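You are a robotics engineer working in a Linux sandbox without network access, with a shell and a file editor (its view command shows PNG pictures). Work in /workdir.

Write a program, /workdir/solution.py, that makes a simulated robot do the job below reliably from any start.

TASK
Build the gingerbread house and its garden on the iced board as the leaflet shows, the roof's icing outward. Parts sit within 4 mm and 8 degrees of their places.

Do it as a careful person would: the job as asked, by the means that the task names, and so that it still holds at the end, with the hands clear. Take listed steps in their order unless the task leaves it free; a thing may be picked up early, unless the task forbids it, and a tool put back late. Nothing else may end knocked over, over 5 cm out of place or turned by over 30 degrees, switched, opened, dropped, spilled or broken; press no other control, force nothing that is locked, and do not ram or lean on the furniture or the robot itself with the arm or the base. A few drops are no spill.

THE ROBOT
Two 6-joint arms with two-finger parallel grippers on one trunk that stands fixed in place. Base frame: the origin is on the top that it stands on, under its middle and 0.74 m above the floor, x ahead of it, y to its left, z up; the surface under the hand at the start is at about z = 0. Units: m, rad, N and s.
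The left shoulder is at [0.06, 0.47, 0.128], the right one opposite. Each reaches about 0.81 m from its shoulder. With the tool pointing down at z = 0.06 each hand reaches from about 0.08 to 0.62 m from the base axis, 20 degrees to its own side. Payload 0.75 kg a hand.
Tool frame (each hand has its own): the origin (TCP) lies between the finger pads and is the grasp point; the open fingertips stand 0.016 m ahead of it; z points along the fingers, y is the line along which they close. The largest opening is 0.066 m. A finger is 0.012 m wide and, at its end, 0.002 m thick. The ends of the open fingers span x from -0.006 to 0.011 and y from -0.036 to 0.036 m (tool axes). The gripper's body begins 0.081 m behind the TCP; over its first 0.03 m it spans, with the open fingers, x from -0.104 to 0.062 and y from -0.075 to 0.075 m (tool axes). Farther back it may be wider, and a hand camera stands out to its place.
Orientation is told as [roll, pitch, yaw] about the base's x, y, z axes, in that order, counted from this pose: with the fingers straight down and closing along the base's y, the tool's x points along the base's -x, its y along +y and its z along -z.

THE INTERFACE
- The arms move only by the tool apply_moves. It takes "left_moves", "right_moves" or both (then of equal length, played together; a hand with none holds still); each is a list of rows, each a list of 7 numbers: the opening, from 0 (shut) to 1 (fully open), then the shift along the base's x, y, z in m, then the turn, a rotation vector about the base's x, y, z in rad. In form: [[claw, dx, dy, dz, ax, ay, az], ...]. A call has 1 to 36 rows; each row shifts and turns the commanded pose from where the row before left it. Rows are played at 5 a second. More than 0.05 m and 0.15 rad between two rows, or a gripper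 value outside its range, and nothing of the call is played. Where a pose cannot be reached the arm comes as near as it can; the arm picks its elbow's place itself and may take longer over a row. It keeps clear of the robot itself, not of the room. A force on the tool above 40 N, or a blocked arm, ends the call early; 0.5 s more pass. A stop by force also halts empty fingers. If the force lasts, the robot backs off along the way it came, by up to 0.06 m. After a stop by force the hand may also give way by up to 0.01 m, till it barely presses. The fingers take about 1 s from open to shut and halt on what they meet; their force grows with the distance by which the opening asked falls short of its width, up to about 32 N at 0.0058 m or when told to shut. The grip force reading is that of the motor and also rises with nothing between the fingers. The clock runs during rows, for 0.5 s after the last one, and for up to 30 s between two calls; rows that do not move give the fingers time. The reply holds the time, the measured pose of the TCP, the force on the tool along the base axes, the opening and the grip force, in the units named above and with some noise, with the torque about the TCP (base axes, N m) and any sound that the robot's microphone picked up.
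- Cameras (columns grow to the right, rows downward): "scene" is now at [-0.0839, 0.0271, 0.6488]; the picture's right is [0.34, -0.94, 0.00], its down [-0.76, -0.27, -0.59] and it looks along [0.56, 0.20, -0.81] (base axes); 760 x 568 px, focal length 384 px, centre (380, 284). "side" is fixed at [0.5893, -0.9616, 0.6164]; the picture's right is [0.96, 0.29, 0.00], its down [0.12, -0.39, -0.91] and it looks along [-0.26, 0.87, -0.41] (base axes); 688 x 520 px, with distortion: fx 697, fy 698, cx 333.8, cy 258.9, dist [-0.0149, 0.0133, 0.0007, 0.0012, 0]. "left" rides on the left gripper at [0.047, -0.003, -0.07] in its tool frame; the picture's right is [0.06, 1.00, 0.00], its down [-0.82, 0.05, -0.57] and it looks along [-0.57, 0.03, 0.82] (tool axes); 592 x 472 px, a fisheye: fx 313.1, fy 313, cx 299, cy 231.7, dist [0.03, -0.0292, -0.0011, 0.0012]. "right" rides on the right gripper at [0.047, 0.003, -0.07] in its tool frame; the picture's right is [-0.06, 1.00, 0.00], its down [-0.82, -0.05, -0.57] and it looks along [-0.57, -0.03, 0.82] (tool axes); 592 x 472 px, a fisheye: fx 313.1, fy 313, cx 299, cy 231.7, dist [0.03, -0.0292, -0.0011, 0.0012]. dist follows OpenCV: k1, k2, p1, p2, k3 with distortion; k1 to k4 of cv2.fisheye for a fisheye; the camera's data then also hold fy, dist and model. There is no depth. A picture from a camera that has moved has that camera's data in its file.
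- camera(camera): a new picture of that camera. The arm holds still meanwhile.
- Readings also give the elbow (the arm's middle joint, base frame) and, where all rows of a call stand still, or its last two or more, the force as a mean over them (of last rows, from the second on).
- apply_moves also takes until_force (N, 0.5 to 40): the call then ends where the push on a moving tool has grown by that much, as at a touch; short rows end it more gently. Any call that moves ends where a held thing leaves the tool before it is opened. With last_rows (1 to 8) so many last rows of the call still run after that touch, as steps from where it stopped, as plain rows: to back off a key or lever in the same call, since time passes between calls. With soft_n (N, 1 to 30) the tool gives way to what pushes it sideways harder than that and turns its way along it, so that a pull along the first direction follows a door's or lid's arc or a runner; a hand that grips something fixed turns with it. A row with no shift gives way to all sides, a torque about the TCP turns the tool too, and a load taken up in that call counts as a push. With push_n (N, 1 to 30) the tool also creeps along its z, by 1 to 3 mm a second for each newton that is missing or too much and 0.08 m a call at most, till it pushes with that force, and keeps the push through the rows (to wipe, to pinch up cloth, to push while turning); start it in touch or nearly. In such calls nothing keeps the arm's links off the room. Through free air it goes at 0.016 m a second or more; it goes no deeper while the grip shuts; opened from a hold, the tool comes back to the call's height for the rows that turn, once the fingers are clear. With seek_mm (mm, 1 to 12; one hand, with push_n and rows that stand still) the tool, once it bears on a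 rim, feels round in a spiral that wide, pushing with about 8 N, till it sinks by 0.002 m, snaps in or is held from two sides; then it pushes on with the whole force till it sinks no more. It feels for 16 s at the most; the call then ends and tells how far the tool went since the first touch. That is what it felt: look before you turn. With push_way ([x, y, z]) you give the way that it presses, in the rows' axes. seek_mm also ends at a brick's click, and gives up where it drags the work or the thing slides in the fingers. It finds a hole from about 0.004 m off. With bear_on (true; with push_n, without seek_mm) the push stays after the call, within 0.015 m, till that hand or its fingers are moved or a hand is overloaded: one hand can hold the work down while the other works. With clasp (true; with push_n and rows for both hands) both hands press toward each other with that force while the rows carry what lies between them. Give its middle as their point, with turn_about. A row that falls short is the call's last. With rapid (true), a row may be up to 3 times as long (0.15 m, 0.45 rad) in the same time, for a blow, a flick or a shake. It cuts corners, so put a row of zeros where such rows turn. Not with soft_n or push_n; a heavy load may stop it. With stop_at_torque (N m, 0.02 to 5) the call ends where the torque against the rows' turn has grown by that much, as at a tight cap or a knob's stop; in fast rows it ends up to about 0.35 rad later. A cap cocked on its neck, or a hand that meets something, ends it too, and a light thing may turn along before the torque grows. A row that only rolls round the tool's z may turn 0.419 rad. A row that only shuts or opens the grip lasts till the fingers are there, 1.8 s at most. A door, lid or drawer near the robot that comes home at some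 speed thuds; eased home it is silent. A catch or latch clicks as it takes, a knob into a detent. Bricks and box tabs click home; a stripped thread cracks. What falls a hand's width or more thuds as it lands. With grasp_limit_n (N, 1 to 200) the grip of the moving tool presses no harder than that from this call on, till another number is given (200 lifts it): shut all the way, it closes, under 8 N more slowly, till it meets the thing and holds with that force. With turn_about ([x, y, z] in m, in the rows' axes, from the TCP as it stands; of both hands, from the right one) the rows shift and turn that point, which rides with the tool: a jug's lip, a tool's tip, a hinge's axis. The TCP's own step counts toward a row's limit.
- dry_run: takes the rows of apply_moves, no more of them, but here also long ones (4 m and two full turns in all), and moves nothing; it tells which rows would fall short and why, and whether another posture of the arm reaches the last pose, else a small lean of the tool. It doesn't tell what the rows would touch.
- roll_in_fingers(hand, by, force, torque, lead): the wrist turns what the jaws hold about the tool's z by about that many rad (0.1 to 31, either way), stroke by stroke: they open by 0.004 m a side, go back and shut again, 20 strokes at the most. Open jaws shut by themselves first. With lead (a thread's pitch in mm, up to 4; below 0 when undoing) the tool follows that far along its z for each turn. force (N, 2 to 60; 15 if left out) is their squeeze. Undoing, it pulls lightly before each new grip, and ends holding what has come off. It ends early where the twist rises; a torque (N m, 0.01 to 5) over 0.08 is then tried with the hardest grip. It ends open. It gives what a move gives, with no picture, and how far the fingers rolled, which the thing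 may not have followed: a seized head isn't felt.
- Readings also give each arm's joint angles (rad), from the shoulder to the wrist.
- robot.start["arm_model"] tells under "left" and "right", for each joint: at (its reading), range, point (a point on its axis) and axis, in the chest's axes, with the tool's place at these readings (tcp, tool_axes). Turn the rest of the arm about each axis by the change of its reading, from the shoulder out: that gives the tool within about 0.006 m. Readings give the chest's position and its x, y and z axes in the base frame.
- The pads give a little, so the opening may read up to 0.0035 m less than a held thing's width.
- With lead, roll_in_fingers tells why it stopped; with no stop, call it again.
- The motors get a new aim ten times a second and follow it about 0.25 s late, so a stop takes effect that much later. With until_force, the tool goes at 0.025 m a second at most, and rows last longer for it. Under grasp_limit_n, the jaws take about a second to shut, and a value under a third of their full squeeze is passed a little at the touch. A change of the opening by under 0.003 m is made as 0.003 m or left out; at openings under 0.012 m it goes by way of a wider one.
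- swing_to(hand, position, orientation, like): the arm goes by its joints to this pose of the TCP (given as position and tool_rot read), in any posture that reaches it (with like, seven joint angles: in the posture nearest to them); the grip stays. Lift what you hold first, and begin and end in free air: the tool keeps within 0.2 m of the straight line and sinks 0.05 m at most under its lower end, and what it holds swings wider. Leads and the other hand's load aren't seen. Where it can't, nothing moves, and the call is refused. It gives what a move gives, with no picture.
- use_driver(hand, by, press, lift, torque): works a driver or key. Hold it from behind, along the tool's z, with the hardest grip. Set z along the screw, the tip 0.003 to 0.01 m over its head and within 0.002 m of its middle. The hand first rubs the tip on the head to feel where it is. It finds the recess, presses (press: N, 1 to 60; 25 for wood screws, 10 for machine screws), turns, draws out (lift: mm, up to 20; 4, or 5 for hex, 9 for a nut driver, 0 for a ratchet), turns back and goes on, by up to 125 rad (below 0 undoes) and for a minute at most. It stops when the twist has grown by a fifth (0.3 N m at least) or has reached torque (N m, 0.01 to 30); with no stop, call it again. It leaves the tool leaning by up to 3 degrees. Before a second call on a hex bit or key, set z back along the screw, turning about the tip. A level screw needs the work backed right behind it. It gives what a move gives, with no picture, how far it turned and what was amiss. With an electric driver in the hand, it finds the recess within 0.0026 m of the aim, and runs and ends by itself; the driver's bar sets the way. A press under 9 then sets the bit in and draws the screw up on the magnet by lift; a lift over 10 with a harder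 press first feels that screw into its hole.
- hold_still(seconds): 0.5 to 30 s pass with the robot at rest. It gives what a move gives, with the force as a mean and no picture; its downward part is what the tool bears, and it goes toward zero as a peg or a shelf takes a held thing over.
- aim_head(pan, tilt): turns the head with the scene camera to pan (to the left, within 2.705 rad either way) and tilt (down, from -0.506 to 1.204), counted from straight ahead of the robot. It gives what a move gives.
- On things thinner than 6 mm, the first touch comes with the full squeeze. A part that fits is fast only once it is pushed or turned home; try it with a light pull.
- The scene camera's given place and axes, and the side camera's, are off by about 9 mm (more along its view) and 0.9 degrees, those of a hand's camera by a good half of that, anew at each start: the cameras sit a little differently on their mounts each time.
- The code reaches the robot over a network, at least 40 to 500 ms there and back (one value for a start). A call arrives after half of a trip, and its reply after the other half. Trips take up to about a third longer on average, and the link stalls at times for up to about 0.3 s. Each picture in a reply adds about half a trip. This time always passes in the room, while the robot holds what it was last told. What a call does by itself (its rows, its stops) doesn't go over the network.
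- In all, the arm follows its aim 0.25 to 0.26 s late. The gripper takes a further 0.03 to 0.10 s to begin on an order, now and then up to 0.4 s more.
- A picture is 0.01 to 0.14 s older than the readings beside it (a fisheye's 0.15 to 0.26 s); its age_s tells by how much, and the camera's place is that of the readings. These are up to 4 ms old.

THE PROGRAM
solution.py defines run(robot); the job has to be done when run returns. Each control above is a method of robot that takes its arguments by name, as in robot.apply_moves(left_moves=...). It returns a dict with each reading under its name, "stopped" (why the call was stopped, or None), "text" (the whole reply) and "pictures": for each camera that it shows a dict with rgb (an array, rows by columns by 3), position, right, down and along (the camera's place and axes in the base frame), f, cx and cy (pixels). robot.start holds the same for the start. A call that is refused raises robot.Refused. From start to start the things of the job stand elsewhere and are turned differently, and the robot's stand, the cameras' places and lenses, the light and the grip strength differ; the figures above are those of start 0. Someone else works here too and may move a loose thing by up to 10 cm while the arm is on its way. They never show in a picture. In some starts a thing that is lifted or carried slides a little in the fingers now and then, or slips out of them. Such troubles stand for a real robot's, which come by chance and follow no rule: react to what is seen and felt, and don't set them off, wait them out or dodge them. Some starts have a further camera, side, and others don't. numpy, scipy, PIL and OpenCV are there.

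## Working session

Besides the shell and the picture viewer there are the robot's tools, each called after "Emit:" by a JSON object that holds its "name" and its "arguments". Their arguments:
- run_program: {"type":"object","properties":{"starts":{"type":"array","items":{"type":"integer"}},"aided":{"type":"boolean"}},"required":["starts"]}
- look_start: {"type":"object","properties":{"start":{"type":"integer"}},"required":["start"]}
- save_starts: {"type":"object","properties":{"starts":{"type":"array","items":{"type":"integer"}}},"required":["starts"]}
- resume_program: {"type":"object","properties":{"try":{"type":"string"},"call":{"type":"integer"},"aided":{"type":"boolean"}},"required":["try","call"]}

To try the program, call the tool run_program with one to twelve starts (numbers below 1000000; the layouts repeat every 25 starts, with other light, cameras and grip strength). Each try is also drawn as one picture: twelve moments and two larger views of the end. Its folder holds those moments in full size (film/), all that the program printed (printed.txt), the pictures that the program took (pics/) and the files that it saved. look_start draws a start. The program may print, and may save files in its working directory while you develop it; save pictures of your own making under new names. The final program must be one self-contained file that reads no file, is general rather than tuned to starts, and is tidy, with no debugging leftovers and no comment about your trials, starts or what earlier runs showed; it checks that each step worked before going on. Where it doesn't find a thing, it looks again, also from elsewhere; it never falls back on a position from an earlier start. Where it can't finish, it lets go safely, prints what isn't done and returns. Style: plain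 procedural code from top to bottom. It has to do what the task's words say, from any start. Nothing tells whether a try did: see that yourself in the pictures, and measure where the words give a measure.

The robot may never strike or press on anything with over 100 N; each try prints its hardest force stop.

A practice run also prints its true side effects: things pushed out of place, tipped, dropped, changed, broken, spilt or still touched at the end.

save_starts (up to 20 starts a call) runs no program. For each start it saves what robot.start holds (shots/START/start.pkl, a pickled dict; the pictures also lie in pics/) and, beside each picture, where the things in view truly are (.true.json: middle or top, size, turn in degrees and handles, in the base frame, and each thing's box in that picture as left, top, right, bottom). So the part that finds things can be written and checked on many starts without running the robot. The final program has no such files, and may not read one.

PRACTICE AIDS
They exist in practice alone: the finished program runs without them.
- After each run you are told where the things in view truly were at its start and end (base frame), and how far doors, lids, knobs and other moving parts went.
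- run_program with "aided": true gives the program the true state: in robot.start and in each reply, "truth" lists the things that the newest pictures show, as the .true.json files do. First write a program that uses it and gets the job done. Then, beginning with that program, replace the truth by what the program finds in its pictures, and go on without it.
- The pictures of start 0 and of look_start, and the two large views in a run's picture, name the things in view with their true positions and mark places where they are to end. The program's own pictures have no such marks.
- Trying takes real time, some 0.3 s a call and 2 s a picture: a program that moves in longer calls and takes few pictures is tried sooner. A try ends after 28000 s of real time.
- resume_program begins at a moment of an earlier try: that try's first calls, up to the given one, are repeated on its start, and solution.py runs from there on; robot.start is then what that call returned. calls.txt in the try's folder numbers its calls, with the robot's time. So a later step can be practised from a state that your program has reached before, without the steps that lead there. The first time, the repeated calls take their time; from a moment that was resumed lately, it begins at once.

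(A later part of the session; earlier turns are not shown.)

```bash
cd /workdir && cat src/g_plan.py src/z_main.py
```

```text
# ---------------------------------------------------------------- choosing grips
# A grip is the pose of the tool in a part's frame, with the gap to come with and a cost.  A hold is a grip by an
# arm on the part at some pose.  Where no hold serves both to take a part and to set it, it is handed over.

PINCH = shift(PINCH_X, 0, 0.007)
FLIPS = (np.eye(4), turn("z", np.pi))
BACK = 0.035                                        # how far open fingers draw back to be clear of a part

# Where a plate has two rims to grip: x and z in mm, their direction in degrees, their distance, and the play around.
RIMS = {LOWER_TREE: (0, 8, 0, 32, 12), POINTED_TREE: (0, 2, 0, 32, 12), MAN: (0, 4, 0, 36, 12),
        FENCE: (0, 21.5, 90, 43, 12), DOOR_GABLE: (37.25, 15, 0, 45.5, 12), WINDOW_GABLE: (53.35, 15, 0, 13.3, 4),
        WALL: (54.35, 65, 0, 15.3, 4)}


def make_grips(shape, pinch, width, cost):
    """The two grips at a pinch, each with the pose from which the fingers set out clear of the part."""
    grips = []
    for flip in FLIPS:
        pose = pinch @ flip @ inv(PINCH)
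        points = apply(inv(pose), shape.surface)
        back = max(0.015 + 0.012 - points[abs(points[:, 0] - PINCH_X) < 0.02, 2].min(), 0.03)
        grips.append(Record(pose=pose, back=shift(z=-back), gap=width + 0.012, width=width, cost=cost))
    return grips


@cache
def grips_of(shape):
    grips = []
    if shape is STICK:
        for angle, station in product(range(-45, 46, 15), (0.06, 0.035, 0.085)):
            grips += make_grips(shape, shift(z=station) @ turn("y", (90 + angle) * DEG) @ shift(z=-0.0035), 0.012,
                                abs(angle) / 60 + 20 * abs(station - 0.06))[:1]
    elif shape.round:
        stem = [(0.031, angle) for angle in range(60, 121, 15)] + [(0.024, 90), (0.024, 120), (0.037, 60), (0.037, 90)]
        for (station, angle), short in product(stem, (0.0035, 0.0055)):
            grips += make_grips(shape, shift(z=station) @ turn("y", angle * DEG) @ shift(z=-short), 0.004,
                                400 * (short - 0.0035) + 30 * abs(station - 0.031))
        for angle, short in product(range(60, 181, 15), (0, 0.003)):
            grips += make_grips(shape, shift(z=0.057) @ turn("y", angle * DEG) @ shift(z=-short), 0.022,
                                0.3 + 200 * short)
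    else:
        outline, middle = np.float32(shape.outline), shape.surface.mean(0) * (1, 0, 1)
        pad = box((-6.5, 0, 6.5), [0], (-11, -5, 0, 4, 9))
        for angle, lane in product(range(-120, 121, 15), np.linspace(-0.3, 0.3, 7) * np.ptp(outline, axis=0).max()):
            for depth in np.arange(-0.09, 0.02, 0.002):
                pinch = shift(*middle) @ turn("y", (180 + angle) * DEG) @ shift(lane, 0, depth)
                if sum(cv2.pointPolygonTest(outline, spot[::2], False) < 0 for spot in apply(pinch, pad)) < 3:
                    if apply(inv(pinch), shape.surface)[:, 2].min() > -0.04:
                        grips += make_grips(shape, pinch, 0.006, abs(angle) / 120 + 25 * abs(pinch[0, 3]))
                    break
        for angle in range(-70, 71, 10) if shape is POINTED_TREE else ():
            grips += make_grips(shape, shift(z=0.064) @ turn("y", (180 + angle) * DEG), 0.006, abs(angle) / 120)
    return grips


def rim_grips(shape):
    """The grips across the rims of a plate that lies on its face."""
    x, z, across, width, play = np.multiply(RIMS[shape], (MM, MM, DEG, MM, MM))
    pinch = shift(x, 0, z) @ turn("y", across) @ from_axes(UP, (0, -1, 0), (0, 0.0065, 0))
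    return [Record(**{**vars(grip), "gap": width + play}) for grip in make_grips(shape, pinch, width, 0.0)]


@cache
def likenesses(shape):
    """The turns that leave a part looking the same."""
    if not shape.round:
        return FLIPS[:1] if shape is ROOF else FLIPS
    rolls = [turn("z", k * 15 * DEG) for k in range(24)]
    return rolls + [shift(z=0.12) @ turn("x", np.pi) @ roll for roll in rolls if shape is STICK]


def strain(q):
    """A cost for a posture that is near its limits or has the forearm twisted."""
    return np.clip(0.4 - to_limits(q), 0, None).sum() * 2 + 0.3 * abs(q[3])


def is_caught(tool, gap, tree):
    """Whether some of the scenery would be in or between the fingers' ends."""
    near = apply(inv(tool), tree.data[tree.query_ball_point(tool[:3, 3], 0.02 + gap / 2)])
    return (abs(near - (PINCH_X, 0, 0)) < (0.0055, gap / 2 + 0.002, 0.0145)).all(1).any()


def try_hold(arm, grip, pose, rise, tree, spare):
    """The hold on a part at a pose, if the hand can come there open and can lift the part from there.

    The joints keep so much to spare, and the hand room in proportion; below zero, it uses up some of its margin."""
    tool, within = pose @ grip.pose, max(spare, 0.01)
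    path = [reach(arm, tool, None, within)] if tool[2, 2] < 0.2 else [None]
    for other in (tool @ grip.back, shift(z=rise / 2) @ tool, shift(z=rise) @ tool):
        if path[-1] is None:
            return None
        path.append(reach(arm, other, path[0], within))
    clear = -1 if path[-1] is None or is_caught(tool, grip.gap, tree) else room(arm, path, grip.gap, tree).min()
    if clear < 0.02 * spare or any(norm(q - refused) < 0.2 for q, refused in product(path, arm.refused)):
        return None
    crowding = 0.004 / clear if clear > 0.001 else 5 - 1000 * clear
    return Record(arm=arm, grip=grip, pose=pose, q=path[0],
                  cost=grip.cost + strain(path[0]) + crowding + 0.5 * (1 + tool[2, 2]))


def best_holds(part, poses, rise, spare, choices=None, more=()):
    """For each arm and grip, the best hold on the part at one of these poses; the best come first."""
    tree, holds = scenery([part], more), []
    for arm, grip in choices or product(world.arms, grips_of(part.shape)):
        options = [try_hold(arm, grip, pose @ like, rise, tree, spare)
                   for pose, like in product(poses, likenesses(part.shape))]
        holds += sorted(filter(None, options), key=lambda hold: hold.cost)[:1]
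    return sorted(holds, key=lambda hold: hold.cost)


def finished_house():
    """The surfaces of the parts as they will stand on the board."""
    return [apply(where(world.board) @ part.goal, part.shape.surface) for part in world.parts[:-2]]


def release_poses(part):
    """Where a part may be let go: a roof panel stands steeper in its hooks, and the stick hangs over the ridge."""
    goal = where(world.board) @ part.goal
    if part.shape is ROOF:
        return [goal @ steeper(angle * DEG) for angle in (14, 20, 26)]
    return [shift(z=0.0055 * (part.shape is STICK)) @ goal]


def steeper(angle):
    """The move of a roof panel that is raised by an angle while its foot stays in the hooks."""
    return shift(0, 0.003, 0.006 * np.sin(angle)) @ turn("x", angle) @ shift(y=-0.003)


def meeting(part, giver, first, second, tree):
    """The postures in which the other hand can take a part with the second grip, or None."""
    taker = giver.other
    hand = cKDTree(hand_surface(round(first.gap / MM))[0])
    options = []
    for like in likenesses(part.shape):
        theirs = inv(first.pose) @ like @ second.pose
        if theirs[2, 2] < 0.5 and theirs[2, 2] > -0.99:
            points, needs = hand_surface(round(second.gap / MM))
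            if (hand.query(apply(theirs, points), distance_upper_bound=0.03)[0] - 2 * needs).min() > 0.005:
                options.append((like, theirs))
    found = []
    for k in range(60 * bool(options)):
        like, theirs = options[k % len(options)]
        inner = from_axes(UP - theirs[:3, 2], UP + theirs[:3, 2], theirs[:3, 3] / 2)
        tip = RANDOM.uniform(-0.3, 1.4)
        outer = from_axes((0, -SHOULDER[giver.name][1], 0), (np.sin(tip), 0, -np.cos(tip)),
                          RANDOM.normal((0.3, 0.02, 0.24), 0.035))
        tool = outer @ from_vector(np.r_[0, 0, 0, RANDOM.normal(0, 0.3, 3)]) @ inv(inner)
        postures = [reach(giver, tool @ move, None, 0.15) for move in (np.eye(4), first.back)]
        postures += [reach(taker, tool @ move, None, 0.15) for move in (theirs, theirs @ second.back)]
        if all(q is not None for q in postures) and min(room(giver, postures[:2], first.gap, tree).min(),
                                                        room(taker, postures[2:], second.gap, tree).min()) > MARGIN:
            found.append(Record(q=postures[0], like=like, grip=second,
                                cost=strain(postures[0]) + strain(postures[2])))
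            if len(found) == 6:
                break
    return min(found, key=lambda each: each.cost, default=None)


def relay(part, giver, grip, ends, count, tree):
    """The first of so many handovers by which a part gets from a grip to a hold at its goal, or None."""
    grips = [end.grip for end in ends if (end.arm is giver) == (count == 2)]
    if grips and count > 1:
        grips = sorted(grips_of(part.shape), key=lambda each: each.cost)
    for second in grips:
        handover = meeting(part, giver, grip, second, tree)
        if handover and (count == 1 or relay(part, giver.other, second, ends, count - 1, tree)):
            return handover
    return None


def plan(part, starts, spare):
    """Of some holds, the one to begin with, and either the hold at the goal or the handover that comes next."""
    poses, rise, tree = release_poses(part), part.entry + 0.02, scenery([part])
    for directly, by_handover in ((spare, 0.12), (0.4 * spare, 0.05), (spare - 0.17, -0.05)):
        ends = best_holds(part, poses, rise, directly, [(start.arm, start.grip) for start in starts])
        pairs = [(a, b) for a, b in product(starts, ends) if a.arm is b.arm and a.grip is b.grip]
        if pairs:
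            return *min(pairs, key=lambda pair: pair[0].cost + pair[1].cost), None
        ends = best_holds(part, poses, rise, by_handover)
        pairs = [(a, b) for a, b in product(starts, ends) if a.arm is not b.arm]
        choices = [(a, [b], 1) for a, b in sorted(pairs, key=lambda pair: pair[0].cost + pair[1].cost)[:1500]]
        for start, goals, count in choices + [(a, ends, count) for count in (2, 3) for a in starts[:6]]:
            handover = relay(part, start.arm, start.grip, goals, count, tree)
            if handover:
                return start, None, handover
    raise Trouble("no way was found to bring it to its place")


# ---------------------------------------------------------------- the job

PATIENCE = 12                                       # how many troubles a part may give before it is left


def add_arm(hand):
    start = world.robot.start
    lens, reading = make_view(start["pictures"][hand]), joint_reading(start, hand)
    mount = inv(tool_reading(start, hand)) @ lens.pose
    joints = add_thing(hand + " joints", covariance=np.diag((np.array([1, 1, 1.5, 2.5, 2.5, 3]) * DEG) ** 2))
    home = inverse(hand, shift(0.3, 0.3 * np.sign(SHOULDER[hand][1]), 0.27) @ DOWN)
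    arm = add_thing(hand, None, joints, np.eye(4), FLEX, reading=reading, offsets=np.zeros(6), sides=np.zeros(6),
                    gap=start[hand + "_finger_gap"], opening=WIDEST, mount=mount, lens=lens, home=home,
                    trail=[], refused=[])
    arm.camera, lens.arm = add_thing(hand + " camera", None, arm, mount, spread((3, 3, 6), 0.4)), arm
    start_afresh(arm)
    pose_arm(arm)
    return arm


def add_part(name, shape, on, local, goal, entry=0.008, needs=()):
    """A part with its place in the rack or the tray, its goal on the board, how deep it goes in there, and the
    numbers of the parts that it rests on."""
    world.parts.append(add_thing(name, shape, on, local, IN_SLOT, origin=(on, local), goal=goal, entry=entry,
                                 needs=needs, lost=not on, tried=[], troubles=0))


def set_up(robot):
    vars(world).clear()
    vars(world).update(robot=robot, reply=robot.start, things=[], parts=[], covariance=np.zeros((0, 0)),
                       floor=0.17, side_wall=0.595)
    left, right = world.arms = [add_arm(hand) for hand in HANDS]
    left.other, right.other = right, left
    world.board, world.rack, world.tray = add_thing("board", BOARD), add_thing("rack", RACK), add_thing("tray", TRAY)
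    rack, tray, across = world.rack, world.tray, turn("z", np.pi / 2)
    stand = [shift(0, -0.1 + 0.04 * k, 0.008) for k in range(6)]
    for k, side in enumerate((-1, 1)):
        add_part("side wall", WALL, rack, stand[k], shift(0.043 * side, 0.032, 0.008) @ across)
    add_part("door gable", DOOR_GABLE, rack, stand[4], shift(0, -0.011, 0.016), 0.072, (0, 1))
    add_part("window gable", WINDOW_GABLE, rack, stand[5], shift(0, 0.075, 0.016), 0.072, (0, 1))
    for k, side in enumerate((-1, 1)):
        add_part("roof panel", ROOF, rack, stand[2 + k], shift(0, 0.032, 0.016) @ turn("z", side * np.pi / 2)
                 @ shift(0, -0.061, 0.0668) @ turn("x", -np.pi / 4) @ shift(y=-0.003), needs=(2, 3))
    add_part("candy stick", STICK, tray, shift(-0.06, -0.095, 0.03) @ turn("y", np.pi / 2),
             shift(0, 0.092, 0.15) @ turn("x", np.pi / 2), needs=(4, 5))
    for side in (-1, 1):
        add_part("lower tree half", LOWER_TREE, tray, shift(0.042 * side, 0, 0.0125), shift(0.107 * side, 0.02, 0.008))
    for k, side in enumerate((-1, 1)):
        add_part("pointed tree half", POINTED_TREE, tray, shift(0.042 * side, 0.045, 0.0125),
                 shift(0.107 * side, 0.02, 0.016) @ across, 0.05, (7 + k,))
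    add_part("gingerbread man", MAN, tray, shift(-0.044, -0.045, 0.0125), shift(-0.058, -0.075, 0.008))
    add_part("fence", FENCE, tray, shift(0.036, -0.045, 0.0125), shift(0.058, -0.075, 0.008))
    for colour, x in HOLES.items():
        add_part(colour + " lollipop", LOLLIPOPS[colour], None, shift(0.3, 0, -1), shift(x * MM, -0.072, 0.008))
    world.first_covariance = world.covariance.copy()


def holds_on(part):
    """The holds by which a part can be taken, with room to spare if there are such; untried ones are preferred."""
    holds = best_holds(part, [where(part)], 0.035, 0.08) or best_holds(part, [where(part)], 0.02, 0.02)
    if not holds and part.shape in RIMS:
        holds = best_holds(part, [where(part)], 0.035, 0.02, product(world.arms, rim_grips(part.shape)))
    if not holds:
        part.lost = True
        raise Trouble("it is out of reach")
    for hold in holds:
        hold.cost += 0.3 * part.tried.count(hold.grip) ** 2
    return sorted(holds, key=lambda hold: hold.cost)


def look_closely(part):
    loosen(part, part.leeway)
    part.lost = not watch(nearest_arm(part), [part, world.board], views=2)[0]


def mend(part):
    """Look closely at a part on the board that seems to sit wrongly; push it to its place or take it up again."""
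    look_closely(part)
    if part.lost or is_home(part):
        return
    if is_seated(part):
        nudge(part)
    elif bears_others(part):
        raise Trouble("it sits wrongly under other parts")
    else:
        take(part, plan(part, holds_on(part), 0.1)[0])


def next_step(part):
    if part.lost:
        find_again(part)
    elif part.on in world.arms:
        _, end, handover = plan(part, [Record(arm=part.on, grip=grip_on(part), cost=0)], 0.02)
        set_down(part, end) if end else hand_over(part, handover)
    elif part.on is world.board:
        mend(part)
    else:
        take(part, plan(part, holds_on(part), 0.1)[0])


def is_handy(part):
    """Whether a lollipop lies off the board, where it can still be taken when the house stands."""
    points = apply(inv(where(world.board)) @ where(part), part.shape.surface)
    if part.lost or part.on in world.arms or (abs(points[:, :2]) < (0.135, 0.1)).all(1).any():
        return False
    return bool(best_holds(part, [where(part)], 0.035, 0.08, more=finished_house()))


def next_step_aside(part):
    if part.lost:
        find_again(part)
    elif part.on in world.arms:
        lay_aside(part)
    else:
        take(part, holds_on(part)[0])


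def attempt(part, step):
    """Do a step; if that goes wrong, say why and draw back."""
    searching = part.lost
    try:
        step(part)
        return True
    except (Trouble, world.robot.Refused) as trouble:
        print(f"{part.name}: {trouble}")
        part.troubles += 4 if searching else 1
    with suppress(Trouble, world.robot.Refused):
        back_off()
    if sum(each.troubles for each in world.parts) >= 3 * PATIENCE:
        raise Trouble("too much has gone wrong")
    return False


def bring(part, step, is_there):
    """Take a part from wherever it is to where it should be, a step at a time, and don't keep it in the hand.

    A lollipop that gives trouble again and again is laid down and taken anew."""
    for _ in range(24):
        if is_there(part) or part.troubles >= PATIENCE:
            break
        if not attempt(part, step) and part.troubles % 4 == 0 and part.on in world.arms and is_lollipop(part):
            attempt(part, lay_aside)
    if part.on in world.arms:
        lay_aside(part)


def inspect():
    """See each part on the board once more, and from two more sides if it seems to sit wrongly."""
    unseen = [part for part in world.parts if part.on is world.board]
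    while unseen:
        part = unseen.pop()
        arm = nearest_arm(part)
        part.lost = not watch(arm, [part, world.board])[0]
        unseen = [other for other in unseen if part.lost or is_edge_on(arm.view, other) or not sight(arm.view, other)]
    for part in world.parts:
        if part.on is world.board and not is_home(part):
            look_closely(part)


def build():
    for part in world.parts[-2:]:
        bring(part, next_step_aside, is_handy)
    for _ in range(2):
        for part in world.parts:
            if all(is_seated(world.parts[k]) for k in part.needs):
                bring(part, next_step, is_home)
        inspect()
        if all(is_home(part) for part in world.parts):
            break


def run(robot):
    set_up(robot)
    try:
        survey()
        build()
    except (Trouble, robot.Refused) as trouble:
        print(f"Stopped: {trouble}")
    for arm in world.arms:
        with suppress(Trouble, robot.Refused):
            lay_aside(load_of(arm)) if load_of(arm) else back_off()
            travel(arm, arm.home, WIDEST)
    left_over = [part.name for part in world.parts if not is_home(part)]
    print("Not done: " + ", ".join(left_over) if left_over else "The house and its garden are built.")
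```

```bash
cd /workdir && cat src/e_motion.py && cat tail.py && cat t9.py && cat tp.py && cat build.py
```

```text
# ---------------------------------------------------------------- keeping clear

MARGIN = 0.02                                       # room to keep on a way through free air
WIDEST = 0.066
BACK_WALL = 0.68
STAND = np.vstack([tube((0, 0, 0), (0, 0, 0.75), 0.055)]
                  + [tube((*place[:2], 0), (*place[:2], top), radius) for place in SHOULDER.values()
                     for top, radius in ((0.025, 0.11), (0.17, 0.07))])
OTHER_JOBS = box_surface((150, 600), (-600, -290), (0, 90), 15)


def to_limits(q):
    return np.minimum(q - JOINT_LOW, JOINT_HIGH - q)


def reach(arm, tool, near=None, spare=0.0):
    """The joint angles that bring a hand to a pose, with so much to spare before their limits, or None."""
    q = inverse(arm.name, tool @ inv(arm.local), near)
    return q if q is not None and to_limits(q - arm.offsets).min() > spare else None


def arm_surface(arm, q, gap):
    elbow, _, tool = links(arm.name, q)
    return np.vstack([apply(tool, hand_surface(round(gap / MM))[0]), tube(SHOULDER[arm.name], elbow[:3, 3], 0.06),
                      tube(apply(elbow, (0, 0, -0.04)), apply(elbow, (0, 0, FOREARM + 0.03)), 0.042)])


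def scenery(but=(), more=()):
    """A search tree over the surfaces of everything that a hand must keep clear of."""
    surfaces = [apply(where(thing), thing.shape.surface) for thing in solids(but)]
    return cKDTree(np.vstack([STAND, OTHER_JOBS, *surfaces, *more]), leafsize=32, balanced_tree=False)


def scenery_for(arm, coming=()):
    """The same with the other arm as it stands, and in the postures that it will come to."""
    postures = [q for q in (arm.other.q, *coming) if q is not None]
    return scenery([load_of(arm)], [arm_surface(arm.other, q, arm.other.gap) for q in postures])


def gap_to_link(points, a, b):
    link = (b - a)[:, None]
    along = np.clip(((points - a[:, None]) * link).sum(-1) / (link * link).sum(-1), 0, 1)
    return norm(points - a[:, None] - along[..., None] * link, axis=-1)


def room_at(points, tree, farthest):
    """How far points are from the scenery, the table, the room's walls and the space around the robot's neck."""
    x, y, z = np.moveaxis(points, -1, 0)
    return np.min([tree.query(points, distance_upper_bound=farthest)[0], z - world.floor, world.side_wall - y,
                   BACK_WALL - x, np.maximum(x, abs(y) - 0.2)], 0)


def room(arm, path, gap, tree, load=None):
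    """For each posture, how far the arm stays from all else; load is (shape, pose in the hand)."""
    local, needs = hand_surface(round(gap / MM))
    if load:
        cargo = apply(load[1], load[0].surface[::1 + len(load[0].surface) // 300])
        local, needs = np.vstack([local, cargo]), np.r_[needs, np.zeros(len(cargo))]
    elbows, wrists, tools = np.array([links(arm.name, q) for q in path]).transpose(1, 0, 2, 3)
    points = local @ tools[:, :3, :3].transpose(0, 2, 1) + tools[:, None, :3, 3]
    elbows, wrists = elbows[:, :3, 3], wrists[:, :3, 3]
    far = points[:, norm(local + WRIST_TO_TCP * UP, axis=1) > 0.1][:, ::3]
    own = np.minimum(gap_to_link(far, elbows, wrists) - 0.02,
                     gap_to_link(far, elbows, 0 * elbows + SHOULDER[arm.name]) - 0.06)
    forearm = wrists[:, None] + np.linspace(0, 1, 12)[:, None] * (elbows - wrists)[:, None]
    waist, shoulder, elbow = np.array(path)[:, :3].T
    heel = SHOULDER[arm.name][1] + 0.3 * np.sin(shoulder) * np.sin(waist)
    ahead = UPPER_ARM * np.sin(shoulder + UPPER_BEND) + FOREARM * np.sin(shoulder + elbow)
    column = np.maximum(norm(points[..., :2] - SHOULDER[arm.name][:2], axis=-1) - 0.114, points[..., 2] - 0.13)
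    return np.min([own.min(1), column.min(1), (room_at(points, tree, 0.04) - needs).min(1),
                   room_at(forearm, tree, 0.08).min(1) - 0.045, world.side_wall - heel - 0.03, ahead - 0.08],
                  0).clip(max=0.03)


def held(arm):
    part = load_of(arm)
    return part and (part.shape, part.local)


def between(arm, a, b, step):
    """Postures from a to b, with no part of the hand going farther than step from one to the next."""
    lever = max(0.25, norm(forward(arm.name, a)[:3, 3] - SHOULDER[arm.name]))
    length = norm((b - a) * (lever, lever, 0.4, 0.2, 0.25, 0.15))
    return list(np.linspace(a, b, 2 + int(length / step))[1:])


def route(arm, goal, gap, margin=MARGIN):
    """The corners of a way through free air to a posture, or None; it may begin back along the way the arm came."""
    tree, load, ends = scenery_for(arm), held(arm), np.array([arm.q, goal])
    tight = room(arm, ends, gap, tree, load) - 0.002

    def is_free(a, b):
        path = np.array(between(arm, a, b, 0.015))
        needed = np.minimum((tight + 0.03 * norm(path[:, None] - ends, axis=2)).min(1), margin)
        return all((room(arm, path[k::4], gap, tree, load) >= needed[k::4]).all() for k in range(min(4, len(path))))

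    if is_free(*ends):
        return [goal]
    branches = [[[arm.q]], [[goal]]]
    for corner in arm.trail[::-1]:
        if is_free(branches[0][-1][-1], corner):
            branches[0].append(branches[0][-1] + [corner])
    for k in range(240):
        side = k % 2
        branch = branches[side][0 if k < 6 else RANDOM.integers(len(branches[side]))]
        if k < 6:
            corner = reach(arm, shift(z=0.05 * (1 + k // 2)) @ forward(arm.name, branch[-1]), branch[-1])
        else:
            toward = RANDOM.uniform(0, 0.6, 6) * (ends[1 - side] - branch[-1]) * RANDOM.integers(2)
            corner = branch[-1] + toward + RANDOM.normal((0, -0.25, 0, 0, 0.1, 0), 0.2) * RANDOM.uniform(0.2, 1.2)
            corner = np.clip(corner, JOINT_LOW + arm.offsets, JOINT_HIGH + arm.offsets)
        if corner is None or not is_free(branch[-1], corner):
            continue
        branches[side].append(branch + [corner])
        for facing in branches[1 - side][:-4:-1]:
            if is_free(corner, facing[-1]):
                way = branch + [corner] + facing[::-1]
                return (way[::-1] if side else way)[1:]
    return route(arm, goal, gap, 0.6 * MARGIN) if margin == MARGIN else None


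# ---------------------------------------------------------------- moving the arms
# Friction keeps each joint short of its command by a play, on whichever side it came from, and its weight adds
# a sag.  Commands are led by both, and both are learnt from the readings after each free move.

PLAY = np.array([2, 10, 6.5, 2, 2.5, 2.5]) / 1000
SAG = np.array([0, -13, -7.5, 0, 0, 0]) / 1000


def burden(q):
    """By what factor the arm's weight scales each joint's sag and play in a posture."""
    lever = UPPER_ARM * np.sin(q[1] + UPPER_BEND) + 0.75 * FOREARM * np.sin(q[1] + q[2])
    return np.array([1, max(lever / 0.275, 0.45), 1, 1, 1, 1])


def take_readings(reply):
    world.reply = reply
    for arm in world.arms:
        note_joints(arm, joint_reading(reply, arm.name))
        arm.gap = reply[arm.name + "_finger_gap"]


def start_afresh(arm):
    """Command an arm to where it was last read, and forget what was learnt of its sag and play."""
    position, rotation, angles = (world.reply[f"{arm.name}_{key}"] for key in ("position", "tool_rot", "joint angles"))
    with suppress(world.robot.Refused):
        world.robot.swing_to(hand=arm.name, position=position, orientation=rotation, like=angles)
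    arm.aim, arm.sent, arm.sag, arm.play = arm.reading, forward(arm.name, arm.reading), SAG, PLAY


def command(arm, aims, openings, **options):
    """Play joint commands and gaps as rows."""
    rows = []
    for arm.aim, arm.opening in zip(aims, openings):
        tool = forward(arm.name, arm.aim)
        step = np.r_[tool[:3, 3] - arm.sent[:3, 3], to_vector(tool @ inv(arm.sent))[3:]]
        count = 1 + int(max(norm(step[:3]) / 0.049, norm(step[3:]) / 0.149))
        step = np.round(step / count, 4)
        rows += [[float(np.clip(arm.opening / WIDEST, 0, 1)), *map(float, step)]] * count
        arm.sent[:3, 3] += count * step[:3]
        arm.sent[:3, :3] = from_vector(count * step)[:3, :3] @ arm.sent[:3, :3]
    for first in range(0, len(rows), 36):
        reply = world.robot.apply_moves(**{arm.name + "_moves": rows[first:first + 36]}, **options)
        take_readings(reply)
        if "out of reach" in reply["text"]:
            arm.refused.append(arm.q)
        elif not reply["stopped"]:
            continue
        start_afresh(arm)
        raise Trouble(f"the {arm.name} arm was stopped: {reply['stopped'] or 'out of reach'}")


def follow(arm, path, openings=None, rest=1, touching=False):
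    """Move along postures, one to a row."""
    openings = list(np.broadcast_to(arm.opening if openings is None else openings, len(path)))
    lead, last, aims = arm.aim - arm.reading, arm.q, []
    start, sides = arm.reading, np.zeros(6)
    for q in path:
        moves = abs(q - last) > 0.0006
        sides, last = np.where(moves, np.sign(q - last), sides), np.where(moves, q, last)
        lead = np.where(sides == 0, lead, (arm.sag + sides * arm.play) * burden(q))
        if not aims:
            aims.append(arm.reading + lead)
        aims.append(last - arm.offsets + lead)
    command(arm, aims + aims[-1:] * rest, openings[:1] + openings + openings[-1:] * rest)
    miss = np.where(sides == 0, 0, arm.aim - arm.reading - lead) / burden(arm.q)
    miss[3::2] -= (miss[3] - miss[5]) / 2 * np.cos(arm.q[4]) ** 2 * np.array([1, -1])     # opposite rolls cancel
    if abs(miss).max() > 0.2:
        start_afresh(arm)
        raise Trouble(f"the {arm.name} arm didn't follow")
    if not touching:
        turned = (sides * arm.sides < 0) & (norm(arm.reading - start) < 0.15)
        arm.play = np.clip(arm.play + turned * sides * miss / 4, 0.3 * PLAY, 1.6 * PLAY)
        arm.sag = np.clip(arm.sag + miss * np.where(turned, 0.75, 1), SAG - 0.035, SAG + 0.035)
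    arm.sides = np.where(sides == 0, arm.sides, sides)


def lines(arm, tools, step, start=None):
    """Postures along straight lines through tool poses, or None where they leave the arm's reach."""
    path = [arm.q if start is None else start]
    for tool in tools:
        begin = forward(arm.name, path[-1]) @ arm.local
        move = to_vector(inv(begin) @ tool)
        for share in np.linspace(0, 1, 2 + int(max(norm(move[:3]), 0.25 * norm(move[3:])) / step))[1:]:
            path.append(reach(arm, begin @ from_vector(share * move), path[-1], -0.06))
            if path[-1] is None:
                return None
    return path[1:]


def glide(arm, *tools, step=0.01, **options):
    """Move the hand in straight lines through tool poses."""
    path = lines(arm, tools, step)
    if path is None:
        raise Trouble(f"the {arm.name} hand can't get there in a straight line")
    follow(arm, path, **options)


def settle(arm, tool, within, tries=3):
    """Move the hand straight to a pose, and again till it rests near enough to it."""
    for _ in range(tries):
        distance, angle = apart(where(arm), tool)
        if max(distance, 0.08 * angle) < within:
            break
        glide(arm, tool)


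def set_gap(arm, gap, rows=3):
    command(arm, [arm.aim] * rows, [gap] * rows)


def set_squeeze(arm, newtons):
    command(arm, [arm.aim] * 2, [arm.opening] * 2, grasp_limit_n=newtons)


def travel(arm, goal, gap=None):
    """Go to a posture through free air; the other arm makes way if its hand is empty."""
    gap, other = arm.opening if gap is None else gap, arm.other
    if goal is None:
        raise NoWay(f"the {arm.name} hand can't reach that far")
    widest, load = max(gap, arm.gap), held(arm)
    points = arm_surface(arm, goal, widest)
    if load:
        points = np.vstack([points, apply(forward(arm.name, goal) @ load[1], load[0].surface)])
    movable = not load_of(other) and goal is not arm.home and norm(other.q - other.home) > 0.1
    crowded = movable and cKDTree(arm_surface(other, other.q, other.gap)).query(points)[0].min() < 0.05
    corners = None if crowded else route(arm, goal, widest)
    if corners is None and movable:
        travel(other, other.home)
        corners = route(arm, goal, widest)
    if corners is None:
        raise NoWay(f"there is no free way for the {arm.name} arm")
    path, arm.trail = [], [arm.q] + corners
    for a, b in zip(arm.trail, corners):
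        path += between(arm, a, b, 0.03 if load_of(arm) else 0.04)
        path.append(b)
    if len(path) > 5 and room(arm, [goal], gap, scenery_for(arm), held(arm))[0] < 0.028:
        follow(arm, path[:-3], gap)
        path = path[-3:]
    follow(arm, path, gap)


# ================================================================ DEV TAIL
import pickle, time, sys, os, traceback, io
np.set_printoptions(precision=1, suppress=True, linewidth=200)
DEV = Record(calls=0, pic=0, truth=None, log=None, t0=time.time(), moves=[], truths={})
def mm(p): return np.round(to_vector(p) * np.r_[[1000] * 3, [1 / DEG] * 3], 2)
def say(*a):
    if DEV.log is None: DEV.log = open('log.txt', 'w')
    print(f'[{DEV.calls}]', *a, file=DEV.log, flush=True)
SHAPES = {k: v for k, v in list(globals().items()) if isinstance(v, Record) and hasattr(v, 'edges')}
SHAPES.update(LOLLIPOPS)
class _P(pickle.Pickler):
    def persistent_id(s, o):
        if isinstance(o, Record):
            for k, v in SHAPES.items():
                if v is o: return k
        if isinstance(o, _Robot): return 'robot'
        if isinstance(o, np.ndarray) and o.ndim >= 2 and o.shape[:2] == (472, 592): return 'img%d' % o.ndim
    def reducer_override(s, o):
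        if o is Record: return eval, ('Record',)
        return NotImplemented
class _U(pickle.Unpickler):
    def persistent_load(s, k): return None if k == 'robot' else np.zeros((472, 592, 3), np.float32) if k == 'img3' else np.zeros((472, 592), np.uint8) if k == 'img2' else SHAPES[k]
    def find_class(s, m, n):
        return (lambda _: Record) if n == 'eval' else super().find_class(m, n)
def dump(path, extra=None):
    os.makedirs(os.path.dirname(path), exist_ok=True)
    with open(path, 'wb') as f: _P(f, 4).dump((vars(world), extra))
def restore(path):
    d, extra = _U(open(path, 'rb')).load(); vars(world).clear(); vars(world).update(d)
    for a in world.arms: vars(a).setdefault("trail", []); vars(a).setdefault("refused", [])
    for p in world.parts: vars(p).setdefault("tried", []); vars(p).setdefault("troubles", 0); vars(p).setdefault("origin", (p.on, p.local))
    return extra
class _Robot:
    def __init__(s, r): s.r = r; s.start = r.start; s.Refused = r.Refused
    def __getattr__(s, n):
        f = getattr(s.r, n)
        def g(**k):
            DEV.calls += 1
            r = f(**k)
            if n == 'apply_moves':
                DEV.reply = r
                h = 'left' if 'left_moves' in k else 'right'
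                DEV.moves.append((DEV.calls, h, len(k[h + '_moves']), r['time'], world.arms[h == 'right'].aim.copy(), joint_reading(r, h), r[h + '_ft_force'], r[h + '_finger_gap']))
                extra = [l for l in r['text'].split('\n') if any(w in l.lower() for w in ('sound', 'hear', 'short', 'could not', 'thud', 'crack'))]
                if r['stopped'] or extra: say('REPLY', r['stopped'], extra)
            if r.get('truth'): DEV.truth = r['truth']; DEV.truths[DEV.calls] = r['truth']
            return r
        return g
def wrap(name):
    def deco(f):
        if name not in globals(): return
        g = globals()[name]
        globals()[name] = lambda *a, **k: f(g, *a, **k)
    return deco
@wrap('photograph')
def _(g, arm):
    v = g(arm); v.call = DEV.calls; dump(f'st/{DEV.calls}.pkl', v); cv2.imwrite(f'st/{DEV.calls}.png', np.uint8(v.rgb[..., ::-1]), [cv2.IMWRITE_PNG_COMPRESSION, 1]); return v
@wrap('sight')
def _(g, view, thing, *a, **k):
    DEV.fits = []; before = inv(view.pose) @ where(thing); DEV.sur = -1; eye = apply(inv(where(thing)), view.pose[:3, 3]) * 100
    ok = g(view, thing, *a, **k)
    say(f'  sight {view.call}{view.arm.name[0]} {thing.name}', 'ok' if ok else 'NO', ' '.join(f'{r.count}/{r.share:.2f}s{getattr(r, "sur", -1):.0f}' for r in DEV.fits), *((mm(inv(before) @ inv(view.pose) @ where(thing)),) if ok else ()), 'eye%d,%d,%d' % tuple(eye) if thing in world.parts else '')
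    return ok
@wrap('surprise')
def _(g, *a):
    DEV.sur = a[2].sur = g(*a); return DEV.sur
@wrap('fit')
def _(g, *a, **k):
    r = g(*a, **k); getattr(DEV, 'fits', []).append(r); return r
@wrap('sight_fingers')
def _(g, view):
    DEV.fits = []; g(view); say(f'  fingers {view.call}{view.arm.name[0]}', ' '.join(f'{r.count}/{r.share:.2f}' for r in DEV.fits), mm(inv(view.arm.mount) @ view.arm.camera.local))
@wrap('discover')
def _(g, view, thing, *a):
    DEV.fits = []; ok = g(view, thing, *a); say(f'  discover {view.call}{view.arm.name[0]} {thing.name}', ok, ' '.join(f'{r.count}/{r.share:.2f}' for r in DEV.fits), mm(where(thing)) if ok else ''); return ok
@wrap('travel')
def _(g, arm, goal, *a):
    t = time.process_time(); g(arm, goal, *a); say(f'travel {arm.name}', mm(where(arm))[:3], 'err', mm(inv(forward(arm.name, goal)) @ arm.on.local), f'cpu {time.process_time() - t:.1f}')
@wrap('survey')
def _(g):
    r = g()
    for a in world.arms: say(a.name, 'offsets', a.offsets / DEG, 'sd', np.sqrt(np.diag(world.covariance)[a.on.rows]) / DEG)
    for t in solids(world.parts): say(t.name, mm(where(t)))
    say('side wall', world.side_wall); ck('surveyed')
    return r
def ck(tag):
    dump(f'ck/{DEV.calls}.pkl'); say('=== CK', DEV.calls, tag, 't', round(time.time() - DEV.t0))
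@wrap('take')
def _(g, part, hold):
    ck(f'take {part.name} {hold.arm.name} grip {mm(hold.grip.pose @ PINCH)} cost {hold.cost:.1f}'); g(part, hold)
@wrap('set_down')
def _(g, part, hold):
    ck(f'set_down {part.name} {hold.arm.name} q {hold.q}'); g(part, hold); result(part)
@wrap('nudge')
def _(g, part):
    ck(f'nudge {part.name}'); g(part); result(part)
@wrap('inspect')
def _(g):
    say('=== INSPECT'); g()
    for p in world.parts: result(p)
@wrap('lay_aside')
def _(g, part):
    ck(f'lay_aside {part.name}'); g(part)
def result(part):
    o, a = off_goal(part); say('RESULT', part.name, 'LOST' * part.lost, o / MM, round(a / DEG, 1), 'true', true_off(part))
def true_of(thing):
    m = apply(where(thing), (0, 0, thing.shape.height / 2)); c = [t for t in DEV.truth or [] if thing.name.split()[-1] in t['name'] and thing.name.split()[0].replace('yellow', '').replace('red', '') in t['name']]
    return min(c, key=lambda t: norm(m - t['centre']), default=None)
def true_off(part):
    b, p = true_of(world.board), true_of(part)
    if not (b and p): return ''
    h = heading(where(world.board)); y = h + (b['yaw'] * DEG - h + np.pi / 2) % np.pi - np.pi / 2; h = np.clip(h, y - .5 * DEG, y + .5 * DEG)
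    return (apply(inv(shift(*b['centre'][:2]) @ turn('z', h)), p['centre']) - apply(part.goal, (0, 0, part.shape.height / 2))) / MM, p['tilt']
@wrap('hand_over')
def _(g, part, h):
    ck(f'hand_over {part.name} grip {mm(h.grip.pose @ PINCH)}'); g(part, h)
@wrap('glide')
def _(g, arm, *tools, **k):
    g(arm, *tools, **k); p = load_of(arm); f = p.local if p else np.eye(4)
    say(f'   glide {arm.name[0]}{"*" * k.get("touching", 0)} err', mm(inv(tools[-1] @ f) @ where(arm) @ f), 'F', DEV.reply[arm.name + '_ft_force'])
@wrap('close_on')
def _(g, arm, *a):
    try: g(arm, *a)
    finally: say('   closed', arm.gap, DEV.reply[arm.name + '_grip_force'])
@wrap('insert')
def _(g, arm, part, goal, way):
    r = False
    try: g(arm, part, goal, way); r = True
    finally: say('INSERT', part.name, r, mm(inv(where(world.board) @ goal) @ where(part)))
@wrap('spot_lollipop')
def _(g, view, part, share):
    DEV.fits = []; r = g(view, part, share)
    if DEV.fits: say('  spot', view.call, part.name, r, ' '.join(f'{r.count}/{r.share:.2f}' for r in DEV.fits), mm(where(part) @ shift(z=.034))[:3])
    return r
@wrap('spot_fallen')
def _(g, view, part, spot):
    r = g(view, part, spot); t = true_of(part); say('FALLEN', view.call, part.name, r, mm(where(part) @ shift(z=part.shape.height / 2)), t and (t['centre'], t['tilt'])); return r
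@wrap('find_again')
def _(g, part):
    ck(f'find_again {part.name} on {part.on and part.on.name}'); g(part)
_print = print
def print(*a, **k):
    if not k: say('PRINT', *a)
    _print(*a, **k)
_run = run
def run(robot):
    try:
        if RESUME:
            restore(RESUME); world.robot = _Robot(robot); DEV.calls = int(os.path.basename(RESUME)[:-4]); world.robot.start['time'] and take_readings(world.robot.start); (globals().get('experiment') or build)()
        else:
            _run(_Robot(robot))
            if 'experiment' in globals(): experiment()
    except Exception:
        print(traceback.format_exc()[-200:]); say(traceback.format_exc())
    pickle.dump(DEV.moves, open('moves.pkl', 'wb')); pickle.dump(DEV.truths, open('truths.pkl', 'wb'))
    print('calls', DEV.calls, 'real', round(time.time() - DEV.t0), 'cpu', round(time.process_time()), 'sim', DEV.reply['time'])
from dv import *
import inspect as I
restore('runs/030_start7306/ck/519.pkl'); part=world.parts[12]
src=open('src/e_motion.py').read(); src=src[src.index('def room(arm'):src.index('def held')].replace('def room(','def terms(').replace('return np.min([own','return np.array([own').replace('],\n                  0).clip(max=0.03)','])')
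exec(src)
poses,rise=release_poses(part),part.entry+.02
tree=scenery([part]); rows=[]
for g in grips_of(part.shape):
  for like in likenesses(part.shape):
    arm=world.arms[0]; tool=poses[0]@like@g.pose; qs=[reach(arm,t,None,-1) for t in (tool,tool@g.back,shift(z=rise)@tool)]
    if all(q is not None for q in qs) and tool[2,2]<.2:
        t=terms(arm,qs,g.gap,tree).min(1); lim=np.min([to_limits(q-arm.offsets) for q in qs],0)
        rows.append((min(lim.min()/30,t.min()),mm(g.pose@PINCH)[[0,2]],(tool[:3,2]*10),qs[0],'lim',round(lim.min(),2),lim.argmin(),'own/col/scen/fore/heel/ahead',t*1000))
rows.sort(key=lambda r:-r[0])
for r in rows[:22]: print(*r[1:])
from dv import *
import time
T=pickle.load(open('truth.pkl','rb'))
def layout(n):
    set_up(Fake(n)); world.floor=0; world.side_wall={6:.692,8:.692,11:.692,16:.746,12:.592}.get(n,.644)
    t=T[n]
    def g(name): return [shift(*x['centre'][:2])@turn('z',x['yaw']*DEG) for x in t if name in x['name']]
    put(world.board,None,g('board')[0],NUDGE); put(world.rack,None,g('door')[0]@shift(y=-.06),NUDGE); put(world.tray,None,g('stick')[0]@shift(y=.095),NUDGE)
    for p,x in zip(world.parts[-2:],[x for x in t if x['name']=='lollipop']):
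        a=(x['yaw']-90)*DEG; way=unit(np.r_[np.cos(a),np.sin(a),.09])
        put(p,None,from_axes(UP,way,np.array(x['centre'])-.034*way),NUDGE)
    add_thing('leaflet',LEAFLET,None,shift(.49,.16)@turn('z',-np.pi/2)); add_thing('leaflet',LEAFLET,None,shift(.55,-.33)@turn('z',-np.pi/2))
    for a in world.arms: note_joints(a,a.home)
if __name__=='__main__':
  for n in map(int,sys.argv[1:]):
    layout(n); out=[]; t0=time.time()
    for part in world.parts:
        if world.parts.index(part)<int(os.environ.get('FROM',0)): put(part,world.board,part.goal,IN_SLOT); continue
        try:
            starts=best_holds(part,[where(part)],.035,.08); s=''
            if not starts: starts=best_holds(part,[where(part)],.035,.02); s='~'
            while True:
                a,b,h=plan(part,starts,.12 if s in '~' else .02); s+=a.arm.name[0].upper()
                if b: s+=f'{a.cost:.0f}{b.cost:.0f}'; break
                starts=[Record(arm=a.arm.other,grip=Record(**{**vars(h.grip),'pose':h.grip.pose@PINCH@from_vector(RANDOM.normal(0,(.001,0,.001,0,.02,0)))@inv(PINCH)}),cost=0)]
                if len(s)>4: s+='loop'; break
        except Trouble as e: s='X%d/%d'%(len(starts),len(best_holds(part,release_poses(part),part.entry+.02,.12)))
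        out.append(s); put(part,world.board,part.goal,IN_SLOT)
    print(n,mm(where(world.board))[[0,1,5]],' '.join(out),f'{time.time()-t0:.0f}s',flush=True)
import glob,sys
# build.py [final] [resume=path] [exp=file]
s=''.join(open(f).read() for f in sorted(glob.glob('/workdir/src/*.py')))
opt=dict((a.split('=')+[''])[:2] for a in sys.argv[1:])
if 'final' not in opt:
    s+='\nRESUME = %r\n'%opt.get('resume')+open('/workdir/tail.py').read()+(open(opt['exp']).read() if 'exp' in opt else '')
open('/workdir/solution.py','w').write(s); compile(s,'solution.py','exec'); print(s.count('\n'),'lines')
```

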